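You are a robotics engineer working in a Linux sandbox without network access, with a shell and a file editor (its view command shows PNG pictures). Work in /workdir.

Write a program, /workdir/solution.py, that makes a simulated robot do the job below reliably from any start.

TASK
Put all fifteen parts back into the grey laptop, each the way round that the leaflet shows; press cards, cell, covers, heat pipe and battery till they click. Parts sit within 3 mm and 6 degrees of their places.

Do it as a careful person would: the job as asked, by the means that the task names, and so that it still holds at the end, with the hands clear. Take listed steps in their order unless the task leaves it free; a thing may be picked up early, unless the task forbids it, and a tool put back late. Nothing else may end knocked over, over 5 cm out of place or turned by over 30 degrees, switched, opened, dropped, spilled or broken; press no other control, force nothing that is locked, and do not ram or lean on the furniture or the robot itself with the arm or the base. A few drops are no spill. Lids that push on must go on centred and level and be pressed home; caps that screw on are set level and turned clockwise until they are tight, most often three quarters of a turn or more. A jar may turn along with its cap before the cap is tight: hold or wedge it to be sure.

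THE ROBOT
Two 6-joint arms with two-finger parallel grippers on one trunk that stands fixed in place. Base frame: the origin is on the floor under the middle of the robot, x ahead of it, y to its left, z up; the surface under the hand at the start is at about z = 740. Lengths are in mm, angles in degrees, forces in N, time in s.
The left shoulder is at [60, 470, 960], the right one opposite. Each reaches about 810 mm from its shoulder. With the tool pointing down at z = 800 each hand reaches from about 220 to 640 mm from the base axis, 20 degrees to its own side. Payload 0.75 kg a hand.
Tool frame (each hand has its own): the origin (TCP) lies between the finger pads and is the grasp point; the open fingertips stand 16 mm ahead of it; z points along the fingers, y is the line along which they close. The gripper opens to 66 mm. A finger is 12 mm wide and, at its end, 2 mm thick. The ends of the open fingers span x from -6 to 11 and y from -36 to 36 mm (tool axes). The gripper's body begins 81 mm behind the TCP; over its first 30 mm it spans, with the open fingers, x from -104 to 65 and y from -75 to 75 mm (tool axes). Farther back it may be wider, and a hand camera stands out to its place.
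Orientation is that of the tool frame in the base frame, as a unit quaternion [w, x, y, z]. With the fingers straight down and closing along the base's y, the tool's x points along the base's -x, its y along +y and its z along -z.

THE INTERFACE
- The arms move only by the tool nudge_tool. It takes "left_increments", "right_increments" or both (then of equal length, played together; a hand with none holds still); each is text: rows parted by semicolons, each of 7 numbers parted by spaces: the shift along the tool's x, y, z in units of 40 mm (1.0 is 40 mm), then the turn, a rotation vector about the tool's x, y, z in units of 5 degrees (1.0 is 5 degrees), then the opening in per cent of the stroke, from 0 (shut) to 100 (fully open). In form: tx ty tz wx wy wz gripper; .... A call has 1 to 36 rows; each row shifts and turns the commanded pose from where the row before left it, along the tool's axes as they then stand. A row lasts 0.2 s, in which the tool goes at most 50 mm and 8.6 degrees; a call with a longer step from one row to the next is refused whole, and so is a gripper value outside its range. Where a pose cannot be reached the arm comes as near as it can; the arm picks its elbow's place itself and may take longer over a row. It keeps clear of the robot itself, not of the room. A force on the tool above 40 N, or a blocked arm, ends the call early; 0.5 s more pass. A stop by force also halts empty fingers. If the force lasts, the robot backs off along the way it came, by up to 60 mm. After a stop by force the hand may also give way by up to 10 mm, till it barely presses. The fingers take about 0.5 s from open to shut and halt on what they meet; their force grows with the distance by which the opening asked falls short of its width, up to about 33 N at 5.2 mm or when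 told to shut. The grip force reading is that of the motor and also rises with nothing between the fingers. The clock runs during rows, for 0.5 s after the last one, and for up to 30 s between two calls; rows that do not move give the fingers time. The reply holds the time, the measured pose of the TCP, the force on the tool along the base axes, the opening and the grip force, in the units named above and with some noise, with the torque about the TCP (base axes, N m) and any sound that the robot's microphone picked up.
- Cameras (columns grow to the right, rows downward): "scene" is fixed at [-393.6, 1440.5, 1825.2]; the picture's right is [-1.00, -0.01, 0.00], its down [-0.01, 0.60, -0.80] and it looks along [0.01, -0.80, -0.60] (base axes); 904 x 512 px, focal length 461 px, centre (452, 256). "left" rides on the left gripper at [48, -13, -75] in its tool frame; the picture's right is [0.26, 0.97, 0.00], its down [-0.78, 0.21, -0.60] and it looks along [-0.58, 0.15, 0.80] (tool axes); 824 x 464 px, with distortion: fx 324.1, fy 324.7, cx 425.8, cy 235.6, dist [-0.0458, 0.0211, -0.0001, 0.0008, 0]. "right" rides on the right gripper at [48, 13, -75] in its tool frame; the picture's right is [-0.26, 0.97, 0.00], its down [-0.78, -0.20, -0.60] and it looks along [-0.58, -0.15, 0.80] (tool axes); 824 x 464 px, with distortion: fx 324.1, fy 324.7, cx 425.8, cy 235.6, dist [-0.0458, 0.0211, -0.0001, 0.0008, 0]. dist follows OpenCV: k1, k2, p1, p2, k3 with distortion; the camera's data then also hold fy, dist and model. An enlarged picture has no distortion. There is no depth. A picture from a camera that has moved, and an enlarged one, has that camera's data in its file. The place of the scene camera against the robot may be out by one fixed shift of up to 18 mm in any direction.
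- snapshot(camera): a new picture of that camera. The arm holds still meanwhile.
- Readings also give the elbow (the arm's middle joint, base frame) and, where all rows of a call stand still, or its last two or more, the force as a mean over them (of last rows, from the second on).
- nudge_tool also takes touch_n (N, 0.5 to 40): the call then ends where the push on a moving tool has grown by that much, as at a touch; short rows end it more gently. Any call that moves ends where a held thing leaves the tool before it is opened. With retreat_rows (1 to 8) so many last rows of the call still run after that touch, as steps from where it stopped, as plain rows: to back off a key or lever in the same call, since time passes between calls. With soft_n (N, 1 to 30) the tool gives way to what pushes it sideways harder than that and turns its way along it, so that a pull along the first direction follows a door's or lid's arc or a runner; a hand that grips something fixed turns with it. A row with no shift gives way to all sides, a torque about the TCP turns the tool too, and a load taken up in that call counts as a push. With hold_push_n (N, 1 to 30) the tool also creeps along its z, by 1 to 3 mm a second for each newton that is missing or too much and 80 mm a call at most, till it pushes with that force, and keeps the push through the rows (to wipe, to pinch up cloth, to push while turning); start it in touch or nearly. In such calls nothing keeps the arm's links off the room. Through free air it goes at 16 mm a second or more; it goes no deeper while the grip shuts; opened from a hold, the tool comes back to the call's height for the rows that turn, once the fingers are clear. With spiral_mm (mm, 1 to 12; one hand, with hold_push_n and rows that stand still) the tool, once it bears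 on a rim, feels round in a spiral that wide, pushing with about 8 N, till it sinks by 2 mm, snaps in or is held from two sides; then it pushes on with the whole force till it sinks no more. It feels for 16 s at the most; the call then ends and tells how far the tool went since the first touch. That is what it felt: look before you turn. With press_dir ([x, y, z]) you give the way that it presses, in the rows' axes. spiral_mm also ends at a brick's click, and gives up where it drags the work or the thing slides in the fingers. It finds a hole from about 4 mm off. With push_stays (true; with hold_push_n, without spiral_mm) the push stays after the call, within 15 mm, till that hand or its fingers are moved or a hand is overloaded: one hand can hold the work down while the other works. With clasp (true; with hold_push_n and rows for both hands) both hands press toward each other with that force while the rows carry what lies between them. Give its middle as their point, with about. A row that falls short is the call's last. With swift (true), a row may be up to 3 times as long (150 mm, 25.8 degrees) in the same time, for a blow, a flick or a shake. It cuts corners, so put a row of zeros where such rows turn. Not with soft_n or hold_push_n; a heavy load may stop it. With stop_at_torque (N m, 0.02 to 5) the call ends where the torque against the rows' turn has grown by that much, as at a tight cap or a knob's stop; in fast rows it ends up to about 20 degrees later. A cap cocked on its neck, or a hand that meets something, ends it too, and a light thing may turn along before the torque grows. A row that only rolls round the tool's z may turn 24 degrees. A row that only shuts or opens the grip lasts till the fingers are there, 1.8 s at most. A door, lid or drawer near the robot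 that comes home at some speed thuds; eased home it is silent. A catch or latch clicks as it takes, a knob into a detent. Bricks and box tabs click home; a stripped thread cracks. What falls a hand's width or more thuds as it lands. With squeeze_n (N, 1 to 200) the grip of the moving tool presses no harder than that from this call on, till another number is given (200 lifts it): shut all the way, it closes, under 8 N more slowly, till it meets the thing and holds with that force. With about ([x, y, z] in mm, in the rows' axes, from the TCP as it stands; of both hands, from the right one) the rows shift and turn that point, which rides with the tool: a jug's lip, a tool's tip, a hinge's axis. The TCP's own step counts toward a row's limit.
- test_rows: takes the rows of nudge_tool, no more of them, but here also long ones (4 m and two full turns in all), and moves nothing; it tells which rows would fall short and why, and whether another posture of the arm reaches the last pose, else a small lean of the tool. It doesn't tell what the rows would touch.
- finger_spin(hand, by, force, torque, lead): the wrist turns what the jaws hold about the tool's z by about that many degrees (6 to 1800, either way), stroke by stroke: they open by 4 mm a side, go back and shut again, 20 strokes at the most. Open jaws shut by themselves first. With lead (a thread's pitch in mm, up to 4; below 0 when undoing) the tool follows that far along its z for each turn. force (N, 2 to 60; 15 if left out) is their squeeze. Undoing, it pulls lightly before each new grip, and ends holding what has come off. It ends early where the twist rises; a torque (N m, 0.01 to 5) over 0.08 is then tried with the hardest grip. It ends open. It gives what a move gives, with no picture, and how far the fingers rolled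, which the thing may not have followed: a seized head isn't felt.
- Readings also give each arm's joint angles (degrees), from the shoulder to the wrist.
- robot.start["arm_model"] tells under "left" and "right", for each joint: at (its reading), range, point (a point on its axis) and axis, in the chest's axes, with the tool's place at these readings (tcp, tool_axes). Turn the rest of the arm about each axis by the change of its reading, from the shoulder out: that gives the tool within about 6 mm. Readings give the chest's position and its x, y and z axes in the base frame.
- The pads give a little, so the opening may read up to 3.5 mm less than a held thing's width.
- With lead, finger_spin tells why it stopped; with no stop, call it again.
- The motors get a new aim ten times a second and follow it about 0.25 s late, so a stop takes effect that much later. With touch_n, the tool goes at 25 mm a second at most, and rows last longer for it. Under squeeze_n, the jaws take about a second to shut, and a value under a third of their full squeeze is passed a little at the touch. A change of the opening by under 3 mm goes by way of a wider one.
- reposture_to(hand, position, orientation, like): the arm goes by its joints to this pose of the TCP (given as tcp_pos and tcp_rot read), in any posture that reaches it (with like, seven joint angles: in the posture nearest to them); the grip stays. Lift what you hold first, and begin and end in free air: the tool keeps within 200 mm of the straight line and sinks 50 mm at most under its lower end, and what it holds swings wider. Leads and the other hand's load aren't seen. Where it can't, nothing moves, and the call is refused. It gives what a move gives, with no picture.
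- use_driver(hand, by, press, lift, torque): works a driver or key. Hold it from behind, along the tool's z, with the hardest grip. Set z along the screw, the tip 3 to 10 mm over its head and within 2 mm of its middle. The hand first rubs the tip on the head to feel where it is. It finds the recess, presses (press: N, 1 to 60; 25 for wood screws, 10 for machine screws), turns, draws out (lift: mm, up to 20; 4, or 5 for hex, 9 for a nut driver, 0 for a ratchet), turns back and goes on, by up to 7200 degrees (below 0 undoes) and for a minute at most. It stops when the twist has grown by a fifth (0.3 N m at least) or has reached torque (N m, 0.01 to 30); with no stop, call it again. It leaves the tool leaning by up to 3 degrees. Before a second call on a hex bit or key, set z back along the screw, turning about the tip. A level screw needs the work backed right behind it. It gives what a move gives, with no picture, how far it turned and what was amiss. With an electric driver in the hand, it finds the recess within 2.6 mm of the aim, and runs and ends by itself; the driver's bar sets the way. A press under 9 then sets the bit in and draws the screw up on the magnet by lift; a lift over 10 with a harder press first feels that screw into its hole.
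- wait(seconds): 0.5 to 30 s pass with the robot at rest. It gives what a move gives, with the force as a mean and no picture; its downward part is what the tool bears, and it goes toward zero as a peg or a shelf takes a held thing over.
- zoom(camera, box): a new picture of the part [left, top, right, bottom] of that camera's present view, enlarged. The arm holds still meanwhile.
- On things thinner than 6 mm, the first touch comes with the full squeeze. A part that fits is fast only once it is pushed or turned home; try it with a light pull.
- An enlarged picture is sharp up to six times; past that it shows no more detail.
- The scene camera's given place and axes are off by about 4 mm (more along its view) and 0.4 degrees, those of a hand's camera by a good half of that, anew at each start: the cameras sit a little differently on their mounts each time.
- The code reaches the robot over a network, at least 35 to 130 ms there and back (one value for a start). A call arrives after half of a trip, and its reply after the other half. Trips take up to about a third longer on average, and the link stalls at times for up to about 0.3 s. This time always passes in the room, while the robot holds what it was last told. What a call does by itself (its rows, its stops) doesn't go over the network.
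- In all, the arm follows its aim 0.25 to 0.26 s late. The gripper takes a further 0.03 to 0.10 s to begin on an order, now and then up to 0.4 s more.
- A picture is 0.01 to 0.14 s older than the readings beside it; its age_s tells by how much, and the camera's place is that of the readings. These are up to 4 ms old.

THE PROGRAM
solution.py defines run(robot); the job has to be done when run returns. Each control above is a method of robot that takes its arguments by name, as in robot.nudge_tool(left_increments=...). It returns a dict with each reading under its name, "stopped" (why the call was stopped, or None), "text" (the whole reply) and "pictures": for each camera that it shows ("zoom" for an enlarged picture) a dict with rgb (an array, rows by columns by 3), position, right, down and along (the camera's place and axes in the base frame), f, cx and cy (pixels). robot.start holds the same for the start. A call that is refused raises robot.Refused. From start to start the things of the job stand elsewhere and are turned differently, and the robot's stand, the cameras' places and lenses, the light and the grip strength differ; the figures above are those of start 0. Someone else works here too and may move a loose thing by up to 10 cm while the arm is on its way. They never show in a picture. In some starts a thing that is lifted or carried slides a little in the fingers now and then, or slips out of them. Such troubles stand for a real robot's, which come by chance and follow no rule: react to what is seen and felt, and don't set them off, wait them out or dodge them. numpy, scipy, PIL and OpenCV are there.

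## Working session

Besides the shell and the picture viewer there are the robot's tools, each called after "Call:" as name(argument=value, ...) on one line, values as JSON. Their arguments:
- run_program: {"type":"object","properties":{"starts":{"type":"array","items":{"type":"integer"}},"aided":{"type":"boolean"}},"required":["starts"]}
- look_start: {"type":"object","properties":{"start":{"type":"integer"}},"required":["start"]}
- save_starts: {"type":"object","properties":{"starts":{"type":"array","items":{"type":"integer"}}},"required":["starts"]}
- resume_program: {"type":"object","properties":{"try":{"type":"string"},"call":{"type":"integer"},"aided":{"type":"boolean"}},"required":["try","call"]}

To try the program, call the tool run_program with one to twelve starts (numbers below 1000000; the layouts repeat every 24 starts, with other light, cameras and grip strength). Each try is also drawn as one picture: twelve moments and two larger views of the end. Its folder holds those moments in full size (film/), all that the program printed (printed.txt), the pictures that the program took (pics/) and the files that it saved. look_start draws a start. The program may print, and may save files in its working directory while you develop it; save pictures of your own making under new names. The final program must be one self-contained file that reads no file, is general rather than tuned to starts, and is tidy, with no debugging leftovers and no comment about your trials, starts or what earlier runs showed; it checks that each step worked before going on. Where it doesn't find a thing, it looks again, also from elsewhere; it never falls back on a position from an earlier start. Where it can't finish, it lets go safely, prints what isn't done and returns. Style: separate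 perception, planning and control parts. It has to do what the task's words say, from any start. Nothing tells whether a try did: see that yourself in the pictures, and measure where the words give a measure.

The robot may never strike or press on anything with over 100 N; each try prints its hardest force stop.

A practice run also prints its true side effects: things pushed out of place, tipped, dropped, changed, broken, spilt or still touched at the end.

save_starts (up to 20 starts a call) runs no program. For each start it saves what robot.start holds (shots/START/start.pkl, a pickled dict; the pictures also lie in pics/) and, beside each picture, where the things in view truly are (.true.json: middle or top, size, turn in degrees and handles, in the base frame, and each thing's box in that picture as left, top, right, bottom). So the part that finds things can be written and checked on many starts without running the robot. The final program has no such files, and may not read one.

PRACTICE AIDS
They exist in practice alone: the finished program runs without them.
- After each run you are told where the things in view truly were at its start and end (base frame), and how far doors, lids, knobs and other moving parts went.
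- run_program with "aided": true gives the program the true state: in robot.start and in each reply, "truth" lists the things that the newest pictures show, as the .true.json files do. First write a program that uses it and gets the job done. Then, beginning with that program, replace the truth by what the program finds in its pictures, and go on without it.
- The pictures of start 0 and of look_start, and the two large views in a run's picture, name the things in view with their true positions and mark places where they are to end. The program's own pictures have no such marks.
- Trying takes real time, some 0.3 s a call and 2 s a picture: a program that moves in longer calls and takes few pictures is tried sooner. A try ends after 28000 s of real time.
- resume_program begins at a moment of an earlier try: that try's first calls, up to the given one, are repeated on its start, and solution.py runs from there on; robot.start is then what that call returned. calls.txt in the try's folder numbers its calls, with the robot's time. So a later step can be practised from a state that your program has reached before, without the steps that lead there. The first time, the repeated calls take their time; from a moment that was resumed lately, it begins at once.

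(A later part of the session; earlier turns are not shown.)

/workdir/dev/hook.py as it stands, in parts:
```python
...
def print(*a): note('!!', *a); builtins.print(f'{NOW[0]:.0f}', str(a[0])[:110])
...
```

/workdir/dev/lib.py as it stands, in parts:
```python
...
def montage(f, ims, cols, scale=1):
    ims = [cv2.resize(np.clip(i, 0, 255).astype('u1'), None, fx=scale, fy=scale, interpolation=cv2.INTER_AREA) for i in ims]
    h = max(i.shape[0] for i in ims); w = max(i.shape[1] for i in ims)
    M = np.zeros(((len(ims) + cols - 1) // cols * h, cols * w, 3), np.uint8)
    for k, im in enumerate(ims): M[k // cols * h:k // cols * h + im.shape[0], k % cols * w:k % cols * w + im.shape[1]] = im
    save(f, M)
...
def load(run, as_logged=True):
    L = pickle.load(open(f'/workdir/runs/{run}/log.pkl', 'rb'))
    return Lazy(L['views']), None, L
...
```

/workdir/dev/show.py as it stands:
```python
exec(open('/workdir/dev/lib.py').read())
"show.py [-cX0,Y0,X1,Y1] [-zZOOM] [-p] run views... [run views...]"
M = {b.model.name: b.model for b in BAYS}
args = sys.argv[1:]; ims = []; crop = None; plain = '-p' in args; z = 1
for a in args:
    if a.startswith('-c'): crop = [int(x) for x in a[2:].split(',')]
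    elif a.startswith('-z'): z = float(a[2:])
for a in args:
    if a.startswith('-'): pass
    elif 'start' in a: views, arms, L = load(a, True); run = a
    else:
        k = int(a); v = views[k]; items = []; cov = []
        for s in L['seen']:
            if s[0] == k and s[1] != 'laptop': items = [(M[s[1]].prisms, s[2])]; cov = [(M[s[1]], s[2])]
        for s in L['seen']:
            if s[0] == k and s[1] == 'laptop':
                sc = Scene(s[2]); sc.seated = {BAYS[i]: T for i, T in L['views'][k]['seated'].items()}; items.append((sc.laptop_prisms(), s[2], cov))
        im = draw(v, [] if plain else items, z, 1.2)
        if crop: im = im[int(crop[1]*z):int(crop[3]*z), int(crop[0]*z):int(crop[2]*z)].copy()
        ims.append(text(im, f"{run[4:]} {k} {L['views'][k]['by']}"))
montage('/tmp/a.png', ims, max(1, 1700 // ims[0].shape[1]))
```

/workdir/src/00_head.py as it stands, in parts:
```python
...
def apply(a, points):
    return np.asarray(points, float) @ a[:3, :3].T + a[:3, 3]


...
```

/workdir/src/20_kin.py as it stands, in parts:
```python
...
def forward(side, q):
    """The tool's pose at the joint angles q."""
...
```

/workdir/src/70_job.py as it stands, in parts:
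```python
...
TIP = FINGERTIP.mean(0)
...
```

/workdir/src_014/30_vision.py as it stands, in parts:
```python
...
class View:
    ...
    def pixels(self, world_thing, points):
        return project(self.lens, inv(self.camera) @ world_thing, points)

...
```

Call:
run_program(starts=[23,4,22])

```text
start 23: the program ran to its end; ended at 887 s after 621 calls; force stops 0; side effects: none; picture: runs/016_start23/film.png
truly, at the start (base frame, mm): laptop touchpad middle [469.0, 406.0, 754.0], turned -89.0 degrees; laptop speaker middle [764.0, 440.0, 745.0], turned -12.0 degrees; laptop speaker middle [350.0, -207.0, 750.0], turned 94.0 degrees; cooling fan middle [432.0, 281.0, 749.0], turned -93.0 degrees; cooling fan middle [753.0, -311.0, 744.0], turned -29.0 degrees; green memory module middle [459.0, -224.0, 754.0], turned -86.0 degrees; green memory module middle [462.0, -328.0, 754.0], turned -90.0 degrees; black drive card middle [549.0, 410.0, 754.0], turned -87.0 degrees; white wireless card middle [618.0, 272.0, 754.0], turned -89.0 degrees; clock cell middle [617.0, 337.0, 754.0], turned -89.0 degrees; red port board middle [617.0, -271.0, 756.0], turned -85.0 degrees; copper heat pipe middle [366.0, 33.0, 754.0], turned -89.0 degrees; blue heat spreader middle [550.0, 297.0, 754.0], turned -91.0 degrees; perforated shield middle [363.0, -354.0, 749.0], turned -42.0 degrees; slim battery middle [336.0, 394.0, 749.0], turned -85.0 degrees; pipe rest middle [372.0, 33.0, 747.0], turned -89.0 degrees
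truly, at the end (base frame, mm): laptop touchpad middle [476.0, 30.0, 751.0], turned -90.0 degrees; laptop speaker middle [474.0, 166.0, 754.0], turned -90.0 degrees; laptop speaker middle [473.0, -106.0, 754.0], turned -90.0 degrees; cooling fan middle [612.0, 150.0, 753.0], turned -90.0 degrees; cooling fan middle [611.0, -91.0, 753.0], turned -90.0 degrees; black drive card middle [530.0, 134.0, 755.0], turned -90.0 degrees; white wireless card middle [530.0, -16.0, 755.0], turned -89.0 degrees; clock cell middle [530.0, 44.0, 755.0], turned -87.0 degrees; red port board middle [535.0, -111.0, 758.0], turned -91.0 degrees; copper heat pipe middle [630.0, 30.0, 755.0], turned -90.0 degrees; blue heat spreader middle [530.0, 138.0, 760.0], turned -90.0 degrees; perforated shield middle [574.0, 30.0, 755.0], turned 90.0 degrees; slim battery middle [476.0, 30.0, 759.0], turned -90.0 degrees; wide parts board middle [505.0, 351.0, 746.0], turned -89.0 degrees; narrow parts board middle [492.0, -275.0, 746.0], turned -88.0 degrees; folded blue t-shirt middle [525.0, 843.0, 769.0], turned -89.0 degrees
333 fan: stopped in row 9 (right hand): the held thing left the tool; the commanded pose is now the measured one
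887 all fifteen parts are fitted

start 4: the program ran to its end; ended at 1768 s after 1245 calls; force stops 1, the hardest at 40 N; side effects: none; picture: runs/016_start4/film.png
truly, at the start (base frame, mm): laptop touchpad middle [495.0, 434.0, 754.0], turned -88.0 degrees; laptop speaker middle [745.0, 446.0, 745.0], turned 139.0 degrees; laptop speaker middle [650.0, -430.0, 750.0], turned 73.0 degrees; cooling fan middle [511.0, 285.0, 749.0], turned -25.0 degrees; cooling fan middle [638.0, -326.0, 749.0], turned -176.0 degrees; green memory module middle [577.0, -279.0, 754.0], turned -84.0 degrees; green memory module middle [585.0, -383.0, 754.0], turned -88.0 degrees; black drive card middle [575.0, 440.0, 754.0], turned -86.0 degrees; white wireless card middle [647.0, 305.0, 754.0], turned -88.0 degrees; clock cell middle [645.0, 370.0, 754.0], turned -88.0 degrees; red port board middle [737.0, -319.0, 756.0], turned -83.0 degrees; copper heat pipe middle [407.0, 33.0, 754.0], turned -96.0 degrees; blue heat spreader middle [579.0, 327.0, 754.0], turned -90.0 degrees; perforated shield middle [468.0, -413.0, 749.0], turned 64.0 degrees; slim battery middle [412.0, 375.0, 749.0], turned -88.0 degrees; wide parts board middle [532.0, 380.0, 746.0], turned -88.0 degrees
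truly, at the end (base frame, mm): laptop touchpad middle [525.0, 30.0, 751.0], turned -90.0 degrees; laptop speaker middle [523.0, 166.0, 754.0], turned 90.0 degrees; laptop speaker middle [523.0, -106.0, 754.0], turned 89.0 degrees; cooling fan middle [661.0, 150.0, 753.0], turned -91.0 degrees; cooling fan middle [661.0, -90.0, 753.0], turned -90.0 degrees; black drive card middle [579.0, 134.0, 755.0], turned -90.0 degrees; white wireless card middle [579.0, -16.0, 755.0], turned -89.0 degrees; clock cell middle [579.0, 44.0, 755.0], turned -132.0 degrees; red port board middle [585.0, -111.0, 758.0], turned -90.0 degrees; copper heat pipe middle [407.0, 33.0, 754.0], turned -96.0 degrees; blue heat spreader middle [579.0, 138.0, 760.0], turned -90.0 degrees; perforated shield middle [619.0, 42.0, 760.0], turned 87.0 degrees; slim battery middle [525.0, 30.0, 759.0], turned -90.0 degrees; wide parts board middle [532.0, 380.0, 746.0], turned -88.0 degrees; touchpad bracket middle [515.0, -830.0, 756.0], turned -92.0 degrees; narrow parts board middle [614.0, -328.0, 746.0], turned -86.0 degrees
770 memory module: the memory module is no longer where it was
791 memory module: the memory module is no longer where it was
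812 memory module: the memory module is no longer where it was
922 port board: the fingers missed the port board
1156 heat pipe: the heat pipe or its bay is out of reach
1161 heat pipe: the heat pipe or its bay is out of reach
1165 heat pipe: the heat pipe or its bay is out of reach
1169 heat pipe: the heat pipe or its bay is out of reach
1173 heat pipe: the heat pipe or its bay is out of reach
1177 heat pipe: the heat pipe or its bay is out of reach
1181 heat pipe: the heat pipe or its bay is out of reach
1184 heat pipe: the heat pipe or its bay is out of reach
1189 heat pipe: the heat pipe or its bay is out of reach
1248 memory module: the memory module is no longer where it was
1464 shield: stopped in row 30 (left hand): the force on the tool passed its limit at 40 N (the readings are from a
1536 shield: the fingers missed the shield
1562 shield: the fingers missed the shield
1590 shield: the fingers missed the shield
1614 shield: the fingers missed the shield
1641 shield: the fingers missed the shield
1669 shield: the fingers missed the shield
1695 shield: the fingers missed the shield
1711 heat pipe: the heat pipe or its bay is out of reach
1719 heat pipe: the heat pipe or its bay is out of reach
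1724 heat pipe: the heat pipe or its bay is out of reach
1731 heat pipe: the heat pipe or its bay is out of reach
1737 heat pipe: the heat pipe or its bay is out of reach
1742 heat pipe: the heat pipe or its bay is out of reach
1747 heat pipe: the heat pipe or its bay is out of reach
1753 heat pipe: the heat pipe or its bay is out of reach
1759 heat pipe: the heat pipe or its bay is out of reach
1768 not fitted: shield, heat pipe

start 22: the program ran to its end; ended at 1172 s after 802 calls; force stops 17, the hardest at 68 N; side effects: none; picture: runs/016_start22/film.png
truly, at the start (base frame, mm): laptop touchpad middle [365.0, 360.0, 754.0], turned -90.0 degrees; laptop speaker middle [590.0, 272.0, 745.0], turned 1.0 degrees; cooling fan middle [365.0, 240.0, 749.0], turned -86.0 degrees; cooling fan middle [679.0, -372.0, 744.0], turned 172.0 degrees; green memory module middle [357.0, -304.0, 754.0], turned -85.0 degrees; green memory module middle [363.0, -408.0, 754.0], turned -89.0 degrees; black drive card middle [445.0, 363.0, 754.0], turned -88.0 degrees; white wireless card middle [512.0, 225.0, 754.0], turned -90.0 degrees; clock cell middle [512.0, 290.0, 754.0], turned -90.0 degrees; red port board middle [517.0, -347.0, 756.0], turned -84.0 degrees; copper heat pipe middle [256.0, -58.0, 754.0], turned -88.0 degrees; blue heat spreader middle [445.0, 250.0, 754.0], turned -92.0 degrees; perforated shield middle [253.0, -438.0, 749.0], turned 64.0 degrees; slim battery middle [230.0, 296.0, 748.0], turned -96.0 degrees; pipe rest middle [262.0, -58.0, 747.0], turned -88.0 degrees; wide parts board middle [400.0, 305.0, 746.0], turned -90.0 degrees
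truly, at the end (base frame, mm): laptop touchpad middle [375.0, -20.0, 751.0], turned -90.0 degrees; laptop speaker middle [373.0, 116.0, 754.0], turned 90.0 degrees; cooling fan middle [510.0, 100.0, 753.0], turned -90.0 degrees; black drive card middle [429.0, 84.0, 755.0], turned -90.0 degrees; white wireless card middle [429.0, -66.0, 755.0], turned -91.0 degrees; clock cell middle [429.0, -6.0, 755.0], turned 69.0 degrees; blue heat spreader middle [429.0, 88.0, 760.0], turned -90.0 degrees; perforated shield middle [473.0, -20.0, 755.0], turned -90.0 degrees; slim battery middle [234.0, 282.0, 749.0], turned -95.0 degrees; narrow parts board middle [392.0, -354.0, 746.0], turned -87.0 degrees; folded blue t-shirt middle [425.0, 793.0, 769.0], turned -89.0 degrees; wide parts board middle [401.0, 304.0, 746.0], turned -90.0 degrees; folded grey t-shirt middle [421.0, 783.0, 749.0], turned -91.0 degrees; touchpad bracket middle [365.0, -880.0, 756.0], turned -92.0 degrees; green touchpad middle [455.0, -880.0, 754.0], turned -87.0 degrees; parts board middle [410.0, -880.0, 746.0], turned -90.0 degrees
338 fan: stopped in row 36 (right hand): the held thing left the tool; the commanded pose is now the measured one
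811 battery: stopped in row 2 (left hand): the force on the tool passed its limit at 59 N (the readings are from a
833 battery: stopped in row 2 (left hand): the force on the tool passed its limit at 68 N (the readings are from a
853 battery: stopped in row 2 (left hand): the force on the tool passed its limit at 49 N (the readings are from a
870 battery: stopped in row 2 (left hand): the force on the tool passed its limit at 54 N (the readings are from a
887 battery: stopped in row 2 (left hand): the force on the tool passed its limit at 60 N (the readings are from a
906 battery: stopped in row 2 (left hand): the force on the tool passed its limit at 49 N (the readings are from a
925 battery: stopped in row 2 (left hand): the force on the tool passed its limit at 51 N (the readings are from a
944 battery: stopped in row 2 (left hand): the force on the tool passed its limit at 54 N (the readings are from a
964 battery: stopped in row 2 (left hand): the force on the tool passed its limit at 51 N (the readings are from a
1018 battery: stopped in row 2 (left hand): the force on the tool passed its limit at 49 N (the readings are from a
1036 battery: stopped in row 2 (left hand): the force on the tool passed its limit at 48 N (the readings are from a
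1051 battery: row 4 (row 4: the arm would meet the robot's body; short by 7.0 mm and 1.0 degrees)
1071 battery: stopped in row 2 (left hand): the force on the tool passed its limit at 48 N (the readings are from a
1090 battery: stopped in row 2 (left hand): the force on the tool passed its limit at 54 N (the readings are from a
1110 battery: stopped in row 2 (left hand): the force on the tool passed its limit at 47 N (the readings are from a
1128 battery: stopped in row 2 (left hand): the force on the tool passed its limit at 55 N (the readings are from a
1146 battery: stopped in row 2 (left hand): the force on the tool passed its limit at 47 N (the readings are from a
1165 battery: stopped in row 2 (left hand): the force on the tool passed its limit at 50 N (the readings are from a
1172 not fitted: battery
```

```bash
cd /workdir; grep -n -E "haul|HAUL|refound|leaflet|STROKE" runs/016_*/notes.txt | head -40; grep -A14 "== haul" runs/016_start23/notes.txt; tail -1 runs/016_*/notes.txt
```

```text
runs/016_start22/notes.txt:2:  55.0 #32 leaflet [-10. 190.]
runs/016_start22/notes.txt:26: 155.3 #75 == haul state 0
runs/016_start23/notes.txt:2:  57.8 #32 leaflet [-20. 230.]
runs/016_start23/notes.txt:5:  57.8 #32 == haul state 0
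runs/016_start23/notes.txt:10: 110.7 #45   refound laptop True [-0.38 -3.15 -0.25] -0.2
runs/016_start23/notes.txt:14: 122.8 #51   STROKE left [-40.   0.   0.] went [-31.88   0.37   0.11  -0.01  -1.09   0.43] [23.4, 0.1, -4.4]
runs/016_start23/notes.txt:120: 304.0 #174   STROKE right [-37.59 -13.68   0.  ] went [-32.26 -13.44   0.38   0.74  -1.36  -0.15] [22.7, 6.0, -5.8]
runs/016_start4/notes.txt:2:  60.2 #32 leaflet [-95. 235.]
runs/016_start4/notes.txt:5:  60.2 #32 == haul state 0
runs/016_start4/notes.txt:10: 114.4 #46   refound laptop True [ 2.1   0.59 -0.52] 0.5
runs/016_start4/notes.txt:435: 751.2 #599   STROKE right [-37.59 -13.68   0.  ] went [-34.56 -13.37  -7.53   0.02  -0.7   -0.46] [19.1, 5.2, -6.9]
runs/016_start4/notes.txt:441: 765.9 #608   STROKE right [-37.59 -13.68   0.  ] went [-36.28 -14.6   -9.08   0.16  -0.28   0.09] [17.3, 5.2, -7.1]
runs/016_start4/notes.txt:449: 786.3 #620   STROKE right [-37.59 -13.68   0.  ] went [-32.62 -14.98  -5.09   1.27  -2.29  -1.7 ] [14.1, 3.9, -9.0]
runs/016_start4/notes.txt:457: 806.6 #631   STROKE right [-37.59 -13.68   0.  ] went [-37.17 -15.04 -10.1    0.01  -0.39  -0.34] [18.8, 4.5, -7.7]
runs/016_start4/notes.txt:465: 828.7 #643   STROKE right [-37.59 -13.68   0.  ] went [-34.3  -14.38  -6.86   0.26  -1.44  -0.39] [18.1, 5.2, -7.0]
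runs/016_start4/notes.txt:849:1468.6 #1083   refound laptop True [ 1.09  0.45 -1.92] -0.4
  57.8 #32 == haul state 0
  91.9 #34     laptop 15 0.96 288 [ 0.3  -0.61  1.22] [-0.19  0.15 -0.  ] z 751.8
  93.5 #36     laptop 16 0.85 177 [ 0.85  3.41 -1.11] [ 0.08 -0.04  0.  ] z 750.7
  94.6 #37     creep 1 [ 2.1  1.6 -1.2 -0.2 -0.5  0.4] -> [-0.1 -0.3 -1.4 -0.5 -0.2 -0. ] 0.5
  98.3 #40     creep 2 [-1.9  1.6 -0.8  0.   0.3 -0.4] -> [-0.6 -0.1 -0.3 -0.9  0.5  0.3] 0.7
 110.7 #45   refound laptop True [-0.38 -3.15 -0.25] -0.2
 110.7 #45 == bay 0 speaker state 1
 116.4 #47     sight 18 0.97 302 [-3.75 -1.4  -0.93] [ 0.68 -0.42 -0.7 ] at [765.5 438.8 739.1] tilt 0.8
 119.1 #49     creep 0 [ 0.5 -0.4 -0.  -0.2 -0.1  0.2] -> [ 0.5 -0.4 -0.  -0.2 -0.1  0.2] 0.6
 122.8 #51   STROKE left [-40.   0.   0.] went [-31.88   0.37   0.11  -0.01  -1.09   0.43] [23.4, 0.1, -4.4]
 124.4 #52 PICK speaker [726. 439. 741.] left cost 6.0 pitch 27 spin 0 width 62 at [-3.  0.  6.]
 134.7 #55     sight 19 0.97 325 [ 9.49  0.56 -1.14] [ 0.13 -0.3   0.14] at [735.  439.4 739.9] tilt 0.3
 136.2 #57     sight 20 0.99 317 [-0.34 -0.32  0.28] [ 0.29 -0.05 -0.09] at [734.7 439.  740.2] tilt 0.5
 140.3 #61     creep 4 [ 0.2 -2.2 -0.3 -0.5 -0.3 -0.2] -> [ 4.   0.1  7.   0.  -1.8  0.2] 4.4
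 141.5 #63     sight 21 0.99 298 [-0.1  -0.54  0.05] [0.15 0.2  0.12] at [734.6 438.5 740.3] tilt 0.6tail: option used in invalid context -- 1
```

```bash
cd /workdir; export OMP_NUM_THREADS=1; python - <<'EOF'
import pickle, numpy as np
np.set_printoptions(suppress=True, precision=2, linewidth=200)
for r in ('016_start23','016_start4'):
    L=pickle.load(open(f'runs/{r}/log.pkl','rb'))
    for m in L['moves']:
        if 38<=m['call']<=44: print(r,m['call'],m['by'],m['gap'],m['opening'],m['force'])
EOF
sed -n 425,480p runs/016_start4/notes.txt; python dev/show.py -z1 016_start23 15 16 016_start4 15 16
```

```text
016_start23 38 follow 22.9 23.0 [3.8, -2.6, 5.5]
016_start23 39 follow 22.8 23.0 [0.9, -2.8, -4.2]
016_start23 40 follow 22.7 23.0 [3.1, -1.9, -2.8]
016_start23 41 set_opening 2.3 0.0 [-1.2, -0.3, 0.6]
016_start23 42 set_opening 10.5 10.3 [4.8, -4.4, -3.1]
016_start23 43 follow 10.5 10.3 [-0.9, 0.2, -8.7]
016_start23 44 follow 66.2 66.0 [-0.1, 2.1, -9.3]
016_start4 38 follow 22.7 23.0 [-4.2, 2.4, -2.0]
016_start4 39 follow 22.7 23.0 [-11.2, 7.8, 5.2]
016_start4 40 follow 22.7 23.0 [5.8, -4.6, -3.0]
016_start4 41 follow 22.7 23.0 [-0.9, 0.1, -0.9]
016_start4 42 set_opening 0.1 0.0 [8.4, -4.9, -0.7]
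016_start4 43 set_opening 8.0 8.1 [0.8, -1.2, -0.9]
016_start4 44 follow 8.0 8.1 [-2.8, 2.0, -9.0]
 733.8 #588     off [0.35 0.74 0.54] [ 0.66  0.47 -0.25]
 733.8 #588   landed [0.35 0.74 0.54] [ 0.66  0.47 -0.25] 
 738.4 #591     sight 142 0.91 423 [-0.08  0.06  0.36] [ 0.25  0.13 -0.36] at [664.6 -85.7 751.2] tilt 0.1
 738.4 #591     laptop 142 0.84 576 [ 0.24  0.08 -0.62] [-0.2  -0.07 -0.  ] z 752.6
 738.4 #591   LIES fan [-0.18  0.03  0.98] [ 0.08  0.03 -0.19] 
 738.4 #591 == done 4
 738.4 #591 == bay 5 memory module state 6
 742.1 #593     sight 143 0.98 492 [1.5  1.28 1.47] [-0.09 -0.29 -0.02] at [ 583.  -276.   753.5] tilt 0.3
 742.1 #593     sight 143 0.46 490 [-2.35  0.79  1.25] [-0.23 -0.09 -0.06] at [ 579.1 -276.5  753.2] tilt 0.2
 747.4 #597     creep 2 [-1.4 -0.9 -0.5 -0.2  0.2 -0.2] -> [-0.3 -0.1 -0.   0.  -0.  -0.3] 0.3
 751.2 #599   STROKE right [-37.59 -13.68   0.  ] went [-34.56 -13.37  -7.53   0.02  -0.7   -0.46] [19.1, 5.2, -6.9]
 755.3 #602     sight 144 0.64 463 [29.13 10.21 -2.81] [ 4.98  0.07 -1.98] at [ 574.5 -279.5  749.2] tilt 5.0
 755.3 #602     sight 144 0.41 483 [25.9  13.46 -7.95] [ 0.22  0.11 -1.88] at [ 571.3 -276.3  744. ] tilt 0.2
 758.4 #604     sight 145 0.63 491 [-2.7  -0.18 -0.24] [ 0.32  0.03 -0.11] at [ 571.8 -279.7  751. ] tilt 0.3
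 758.4 #604     sight 145 0.38 491 [-3.07  4.62 -0.03] [-0.07  0.52  0.11] at [ 571.4 -274.9  751.2] tilt 0.5
 762.0 #606     creep 0 [ 0.3 -0.   1.9  0.  -0.1  0.2] -> [ 0.3 -0.   1.9  0.  -0.1  0.2] 1.0
 765.9 #608   STROKE right [-37.59 -13.68   0.  ] went [-36.28 -14.6   -9.08   0.16  -0.28   0.09] [17.3, 5.2, -7.1]
 769.9 #611     sight 146 0.19 490 [16.6  13.14  3.46] [-16.05   4.33   1.28] at [ 550.8 -280.2  755.5] tilt 16.6
 769.9 #611     sight 146 0.13 492 [11.22 -8.15  1.11] [-0.03  0.01 -0.05] at [ 545.4 -301.5  753.1] tilt 0.0
 769.9 #611 !! memory module: the memory module is no longer where it was
 772.9 #613   discover [147] 1 [('memory module', 573, -280, -86)] missing []
 777.3 #615     sight 148 0.85 557 [0.19 0.75 0.89] [24.01 -0.39 -0.04] at [ 573.4 -279.6  752.9] tilt 24.0
 777.3 #615     sight 148 0.39 491 [-1.76 -3.27  0.6 ] [0.35 0.23 0.05] at [ 571.5 -283.6  752.6] tilt 0.4
 782.3 #618     creep 1 [ 2.2  1.8  5.7  0.5 -0.4 -0. ] -> [ 0.4  0.3  0.9  1.4 -1.5 -1.6] 0.7
 786.3 #620   STROKE right [-37.59 -13.68   0.  ] went [-32.62 -14.98  -5.09   1.27  -2.29  -1.7 ] [14.1, 3.9, -9.0]
 791.0 #623     sight 149 0.17 491 [16.57 14.58 -4.98] [-11.81   6.09   1.07] at [ 552.4 -278.7  747. ] tilt 13.3
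 791.0 #623     sight 149 0.12 488 [10.25 -5.   -0.04] [ 0.05  0.01 -0.17] at [ 546.1 -298.2  752. ] tilt 0.1
 791.0 #623 !! memory module: the memory module is no longer where it was
 794.3 #625   discover [150] 1 [('memory module', 574, -280, -86)] missing []
 798.5 #627     sight 151 0.63 491 [-2.16  0.7  -0.29] [ 0.26  0.16 -0.17] at [ 571.8 -279.3  751.7] tilt 0.3
 798.5 #627     sight 151 0.41 489 [-2.26 -1.42 -0.35] [ 5.95  1.24 -0.01] at [ 571.7 -281.4  751.7] tilt 6.1
 802.6 #629     creep 0 [-0.1  0.4 -0.6 -0.  -0.1 -0.1] -> [-0.1  0.4 -0.6 -0.  -0.1 -0.1] 0.5
 806.6 #631   STROKE right [-37.59 -13.68   0.  ] went [-37.17 -15.04 -10.1    0.01  -0.39  -0.34] [18.8, 4.5, -7.7]
 811.5 #634     sight 152 0.14 484 [17.61 13.97 -2.61] [-0.57  0.18 -0.59] at [ 551.9 -279.   749.4] tilt 0.6
 811.5 #634     sight 152 0.14 489 [10.78 -0.39 -0.75] [ 0.08  0.03 -0.07] at [ 545.  -293.4  751.2] tilt 0.1
 811.5 #634 !! memory module: the memory module is no longer where it was
 815.2 #636   discover [153] 1 [('memory module', 573, -280, -86)] missing []
 819.7 #638     sight 154 0.63 489 [-2.09  0.64  0.  ] [ 0.12  0.22 -0.14] at [ 571.4 -279.3  752. ] tilt 0.3
 819.7 #638     sight 154 0.40 492 [-2.35  3.31  0.54] [0.46 0.41 0.07] at [ 571.1 -276.7  752.5] tilt 0.6
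 824.8 #641     creep 1 [ 2.1  0.6  4.   0.1 -0.7 -0. ] -> [ 0.5 -0.5  0.1  0.  -0.8 -0.4] 0.7
 828.7 #643   STROKE right [-37.59 -13.68   0.  ] went [-34.3  -14.38  -6.86   0.26  -1.44  -0.39] [18.1, 5.2, -7.0]
 830.4 #644 == FAILED 5
 830.4 #644 == bay 6 memory module state 7
 830.4 #644 PICK memory module [ 589. -382.  752.] right cost 21.2 pitch 35 spin 0 width 30 at [16.  0.  2.]
 833.8 #646     sight 155 1.00 488 [3.41 2.04 2.03] [-0.01 -0.39  0.12] at [ 592.8 -380.1  754. ] tilt 0.4
 833.8 #646     sight 155 0.47 488 [-0.42  1.89  1.63] [-0.26 -0.14  0.07] at [ 589.  -380.2  753.6] tilt 0.3
 835.8 #648     sight 156 0.97 492 [-0.06  0.24 -0.  ] [0.06 0.04 0.04] at [ 592.7 -379.8  754. ] tilt 0.4
 835.8 #648     creep 0 [ 0.3  1.3  0.8  0.  -0.2  0.2] -> [ 0.3  1.3  0.8  0.  -0.2  0.2] 1.3
 837.3 #650     sight 157 0.96 498 [ 0.14 -0.12  0.12] [ 0.02  0.02 -0.02] at [ 592.9 -380.   754.1] tilt 0.3
 837.3 #650     creep 0 [-1.  -0.  -0.7  0.2 -0.2  0.1] -> [-1.  -0.  -0.7  0.2 -0.2  0.1] 1.7
 840.6 #653     inhand 158 0.98 438 [-0.47  0.33  0.5 ] [ 2.26 -0.31  1.24] at [ 596.1 -378.7  779.6] tilt 3.2
 840.6 #653   held gap 28.9 tip in part [[20.4, -0.0, -0.9], [12.2, 0.4, 4.8]] turn [-1.1 -0.1 -2.3]
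 845.4 #655     inhand 159 0.94 437 [-0.08 -0.12  0.14] [ 0.09  0.26 -0.01] at [622.   -9.7 775.9] tilt 29.0
 845.4 #655     laptop 159 0.64 1085 [-0.58 -1.18  1.31] [-0.8   0.24  0.  ] z 753.9
 845.4 #655   land at [39.3  26.69  9.45] 30
 846.8 #657     inhand 160 0.95 438 [-0.01 -0.01  0.04] [-0.04 -0.04 -0.03] at [626.5  -7.  769.3] tilt 29.7
```

View /tmp/a.png

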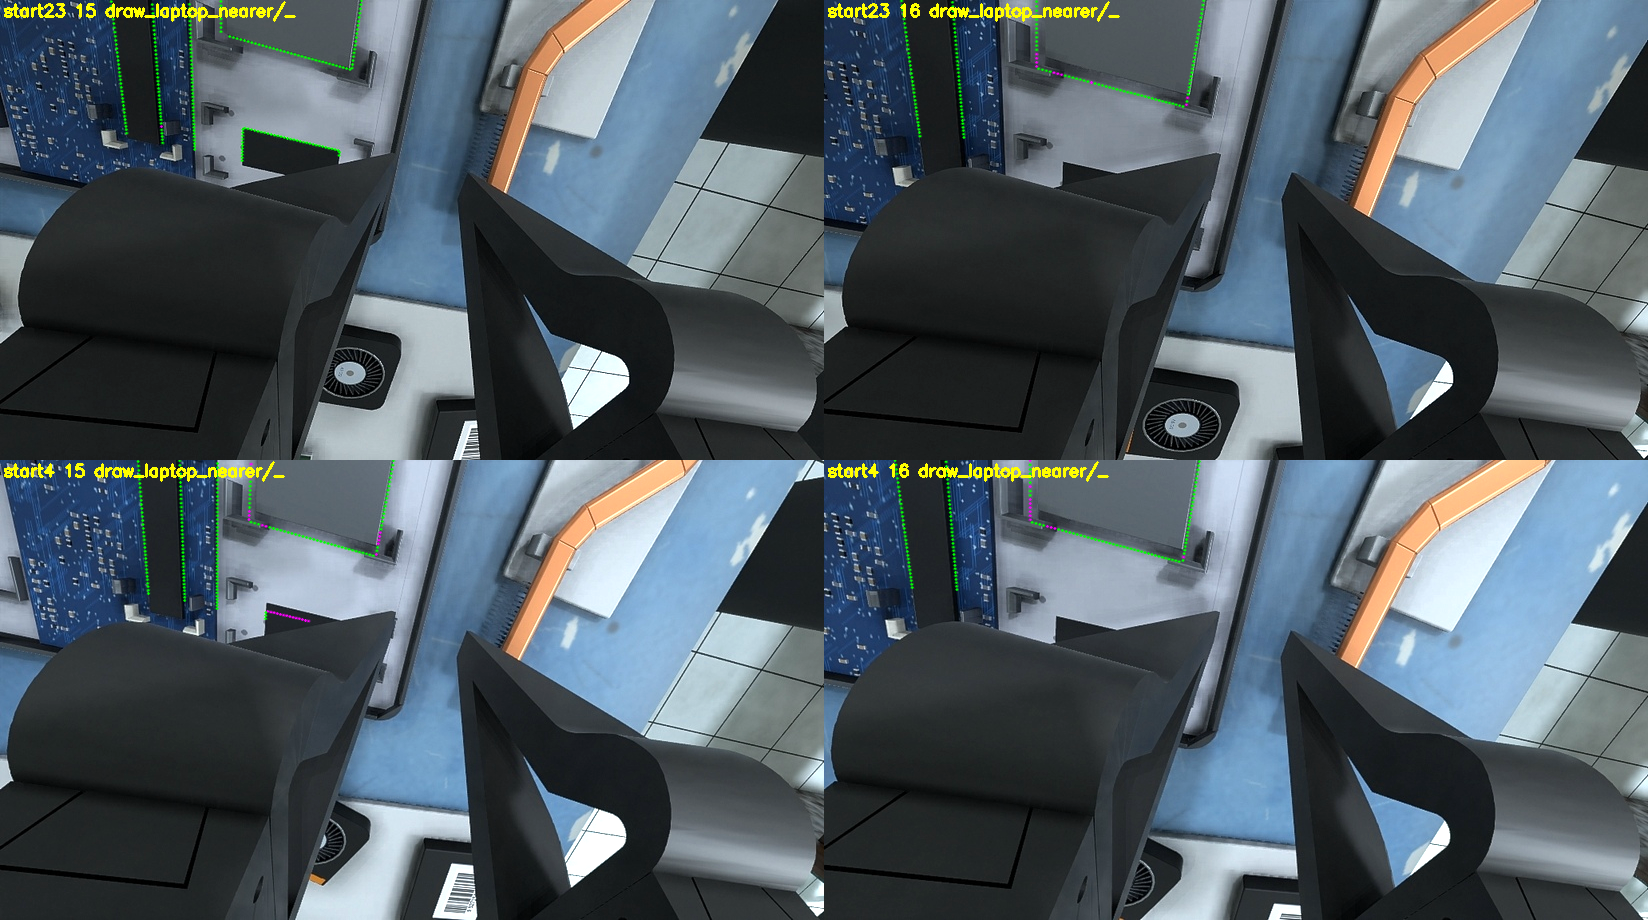

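```bash
cd /workdir; export OMP_NUM_THREADS=1; grep -A32 "== bay 14" runs/016_start22/notes.txt | head -50 | cut -c1-330; python - <<'EOF'
exec(open('/workdir/dev/data.py').read())
L=pickle.load(open('runs/016_start22/log.pkl','rb'))
n=0
for m in L['moves']:
    if m['t']>795 and n<22:
        n+=1; T=forward(m['side'],m['read']); A=forward(m['side'],m['aim']); print(m['call'],m['by'],m['n'],apply(T,TIP).round(1),apply(A,TIP).round(1),m['read'].round(1),m['force'],m['gap'])
ims=[]
for run,ks in (('016_start23',(15,16)),('016_start4',(15,16))):
    views,_,L=load(run)
    for k in ks:
        v=views[k]; T=[s[2] for s in L['seen'] if s[0]==k and s[1]=='laptop'][0]
        im=cv2.resize(v.image.astype('u1'),None,fx=3,fy=3,interpolation=cv2.INTER_CUBIC)
        for (y,z,c) in ((-117,-2.3,(0,255,0)),(-120,3,(255,255,0)),(-120,7,(255,0,255)),(-120,11,(0,255,255))):
            for x in range(-170,0,5):
                p=(v.pixels(T,np.array([[x,y,z]]))[0]+0.5)*3-0.5; cv2.circle(im,tuple(p.astype(int)),2,c,-1)
        ims.append(im[:900,1000:1450])
montage('/tmp/a.png',ims,4)
EOF
```

```text
 791.6 #562 == bay 14 battery state 15
 802.9 #565     sight 162 0.92 430 [-1.88  2.8   1.43] [ 2.9  -0.    0.01] at [233.5 298.  744.5] tilt 2.9
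 802.9 #565     sight 162 0.51 550 [-2.35  0.61  2.22] [-0.16 -0.53  0.19] at [233.  295.8 745.3] tilt 0.6
 809.3 #570     creep 3 [ 2.3 -2.4  4.7 -1.  -0.5 -0.1] -> [ 0.4  0.3  0.3 -1.5 -1.4  0.6] 0.6
 811.4 #572     heard None stopped stopped in row 2 (left hand): the force on the tool passed its limit at 59 N (the readings are from after the stop); the commanded pose is now the measured one nudge_tool
 811.4 #572 !! battery: stopped in row 2 (left hand): the force on the tool passed its limit at 59 N (the readings are from after the stop); the commanded pose is now the measured one
 821.3 #577   discover [163] 1 [('battery', 235, 296, -96)] missing []
 826.1 #579     sight 164 0.94 445 [-1.43  2.41  0.51] [3.81 0.81 0.05] at [233.3 298.  744. ] tilt 3.9
 826.1 #579     sight 164 0.52 532 [-1.76  0.34  0.68] [-0.7  -0.9   0.13] at [233.  295.9 744.2] tilt 1.1
 830.5 #582     creep 1 [ 3.4 -2.1  4.4 -0.5 -0.8 -0.3] -> [ 1.1  0.2  0.2 -0.  -2.3 -0.2] 1.1
 832.6 #584     heard None stopped stopped in row 2 (left hand): the force on the tool passed its limit at 68 N (the readings are from after the stop); the commanded pose is now the measured one nudge_tool
 832.6 #584 !! battery: stopped in row 2 (left hand): the force on the tool passed its limit at 68 N (the readings are from after the stop); the commanded pose is now the measured one
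 840.2 #589   discover [165] 1 [('battery', 235, 294, -96)] missing []
 845.2 #591     sight 166 0.94 440 [-1.48  2.59  1.14] [4.   0.77 0.03] at [234.  296.7 744.3] tilt 4.1
 845.2 #591     sight 166 0.53 524 [-1.83  0.56  1.32] [-0.65 -0.97  0.12] at [233.6 294.6 744.5] tilt 1.2
 850.6 #595     creep 2 [ 4.8 -5.3  4.7 -1.1 -1.1  0. ] -> [-0.   0.7 -0.5 -1.2 -1.8  1.9] 0.8
 852.7 #597     heard None stopped stopped in row 2 (left hand): the force on the tool passed its limit at 49 N (the readings are from after the stop); the commanded pose is now the measured one nudge_tool
 852.7 #597 !! battery: stopped in row 2 (left hand): the force on the tool passed its limit at 49 N (the readings are from after the stop); the commanded pose is now the measured one
 859.7 #602   discover [167] 1 [('battery', 238, 292, -96)] missing []
 863.5 #604     sight 168 0.94 447 [-1.4   2.6   0.68] [4.59 0.53 0.04] at [236.1 294.1 744.4] tilt 4.6
 863.5 #604     sight 168 0.58 529 [-1.15  2.82  1.23] [-6.76 -0.02 -0.03] at [236.4 294.4 744.9] tilt 6.8
 867.6 #607     creep 1 [ 4.  -3.3  4.5 -0.4 -0.7  0.4] -> [ 0.1 -0.4  0.2 -0.2 -2.   0.2] 0.4
 869.7 #609     heard None stopped stopped in row 2 (left hand): the force on the tool passed its limit at 54 N (the readings are from after the stop); the commanded pose is now the measured one nudge_tool
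 869.7 #609 !! battery: stopped in row 2 (left hand): the force on the tool passed its limit at 54 N (the readings are from after the stop); the commanded pose is now the measured one
 876.8 #614   discover [169] 1 [('battery', 237, 292, -96)] missing []
 880.6 #616     sight 170 0.93 450 [-1.38  2.48  1.03] [4.24 0.42 0.  ] at [235.2 294.4 744. ] tilt 4.3
 880.6 #616     sight 170 0.53 531 [-1.71  0.65  1.28] [-0.91 -0.9   0.12] at [234.8 292.6 744.3] tilt 1.3
 884.7 #619     creep 1 [ 4.  -2.1  4.2 -0.8 -0.6  0.8] -> [ 0.6 -0.3  0.6 -0.2 -2.   0.3] 0.7
 886.8 #621     heard None stopped stopped in row 2 (left hand): the force on the tool passed its limit at 60 N (the readings are from after the stop); the commanded pose is now the measured one nudge_tool
 886.8 #621 !! battery: stopped in row 2 (left hand): the force on the tool passed its limit at 60 N (the readings are from after the stop); the commanded pose is now the measured one
 894.6 #626   discover [171] 1 [('battery', 238, 289, -96)] missing []
 899.5 #628     sight 172 0.98 433 [-1.54  2.64  1.14] [ 6.94  0.45 -0.01] at [236.8 291.9 744.7] tilt 7.0
 899.5 #628     sight 172 0.58 523 [-1.44  2.96  1.29] [-6.86 -0.08 -0.07] at [236.9 292.2 744.9] tilt 6.9
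--
 967.8 #673 == bay 14 battery state 16
 972.1 #675   discover [179] 1 [] missing ['battery']
 974.8 #677   discover [180] 1 [] missing ['battery']
 977.4 #679   discover [181] 1 [] missing ['battery']
 980.5 #681   discover [182] 1 [] missing ['battery']
 983.1 #683   discover [183] 1 [] missing ['battery']
 986.8 #685   discover [184] 1 [] missing ['battery']
 989.4 #687   discover [185] 1 [] missing ['battery']
 992.7 #689   discover [186] 1 [] missing ['battery']
 999.6 #692   discover [187] 1 [] missing ['battery']
1006.5 #695   discover [188] 1 [('battery', 239, 288, -96)] missing []
1010.3 #697     sight 189 0.98 460 [-2.28  1.34 -1.2 ] [6.89 0.38 0.48] at [236.9 289.5 744.4] tilt 6.9
1010.3 #697     sight 189 0.52 540 [-2.82 -0.52 -1.28] [-0.82 -0.89  0.59] at [236.4 287.6 744.3] tilt 1.2
1015.6 #701     creep 2 [ 3.9 -2.6  4.8 -0.5 -0.8  0.6] -> [-0.5 -0.7  0.7  0.2 -2.7 -0.7] 0.9
1017.7 #703     heard None stopped stopped in row 2 (left hand): the force on the tool passed its limit at 49 N (the readings are from after the stop); the commanded pose is now the measured one nudge_tool
1017.7 #703 !! battery: stopped in row 2 (left hand): the force on the tool passed its limit at 49 N (the readings are from after the stop); the commanded pose is now the measured one; row 1 (row 1: the arm would meet the robot's body; short by 4.0 mm and 1.0 degrees)
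563 follow 20 [ 404.9 -528.6  988.7] [ 402.6 -530.1  998.2] [-21.   -0.5 103.7  18.   79.   77.6] [15.6, -4.8, 1.5] 66.0
564 follow 23 [236.2 297.8 791.2] [231.5 301.5 790.5] [ 45.   13.  130.4  -1.   51.3  -0.5] [1.5, -0.2, 4.5] 66.2
566 follow 3 [231.6 297.7 785.2] [230.1 298.6 790.6] [ 46.5  11.6 133.8  -2.1  46.    2.6] [7.7, -8.2, -6.6] 0.0
567 follow 3 [230.2 299.6 756.4] [224.8 304.4 755.6] [ 46.8  17.1 134.3  -3.2  40.6   3.9] [1.4, -0.7, 9.0] 0.0
568 follow 1 [230.5 299.2 759.9] [231.7 296.3 767.3] [ 46.8  17.2 133.2  -3.   42.9   3.3] [-2.4, 0.6, -8.6] 0.0
569 follow 1 [233.3 295.8 760.6] [234.3 293.9 767.4] [ 46.8  17.2 132.7  -2.9  42.7   3.2] [-2.9, 2.6, -6.4] 0.0
570 follow 1 [232.1 296.9 760.8] [231.5 296.6 767.4] [ 46.9  17.2 132.7  -2.8  43.1   2.8] [-1.6, 2.3, -4.6] 0.0
571 follow 2 [229.7 299.4 756.4] [224.6 303.5 754.3] [ 46.8  18.3 132.6  -2.7  43.2   2.6] [-5.9, 7.0, 19.2] 0.0
572 follow 9 [229.7 298.5 756. ] [229.5 297.2 762.2] [ 47.   18.1 132.9  -2.8  42.5   3.2] [-0.9, -1.5, 14.2] 2.7
573 set_opening 0 [228.8 297.7 756.6] [229.5 297.2 762.2] [ 47.   18.1 132.9  -2.3  42.8   2.8] [-3.3, -0.6, 2.1] 10.2
574 follow 4 [228.4 299.1 785.7] [231.3 292.9 799.1] [ 47.1  12.6 132.7  -2.5  48.6   2.2] [-1.6, 0.1, -10.3] 10.5
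576 follow 22 [234.1 313.  964.5] [233.6 313.6 967.4] [ 29.5 -29.5 135.1  14.1  66.  118.7] [8.3, -7.7, 0.1] 66.0
578 follow 9 [226.2 298.1 787.3] [225.5 297.3 786. ] [ 32.6   7.1 141.6  22.4  38.8  58.2] [2.6, 0.8, 6.8] 66.0
580 follow 3 [231.4 295.2 783.8] [233.7 292.  789.1] [ 35.1   5.2 144.6  21.5  31.   60. ] [9.0, -4.4, -7.5] 0.1
581 follow 3 [228.  295.9 755.8] [227.3 296.2 754.3] [ 35.1  11.7 145.2  27.3  25.3  54. ] [2.8, 0.6, 12.0] 0.1
582 follow 1 [230.3 293.5 760. ] [236.7 289.6 765.6] [ 34.1  11.6 143.8  27.5  28.2  53.3] [-3.4, 0.2, -8.2] 0.1
583 follow 2 [227.5 295.5 755.8] [226.2 296.1 752. ] [ 34.1  12.7 143.8  27.5  28.2  53.3] [-7.7, 5.7, 20.4] 0.1
584 follow 9 [227.1 295.2 756. ] [232.2 291.5 760.9] [ 34.2  12.4 144.2  28.1  27.6  52.9] [-4.8, 1.3, 1.5] 0.6
585 set_opening 0 [225.8 295.7 756.3] [232.2 291.5 760.9] [ 34.   12.4 144.2  28.2  28.   52.5] [-1.8, 0.0, 1.5] 8.3
586 follow 4 [226.6 296.3 786. ] [234.7 289.9 797.7] [ 33.7   5.6 143.8  23.3  34.5  57.7] [-1.7, -0.3, -11.2] 8.6
588 follow 9 [238.6 311.6 964.3] [241.2 311.3 972.7] [ 29.  -28.5 134.5  14.4  65.7 117.8] [2.1, -2.0, -9.3] 65.6
590 follow 9 [228.7 293.6 789. ] [227.8 293.9 787.8] [ 33.5   6.9 141.   22.   38.5  60. ] [2.7, 0.4, 7.1] 65.6
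```

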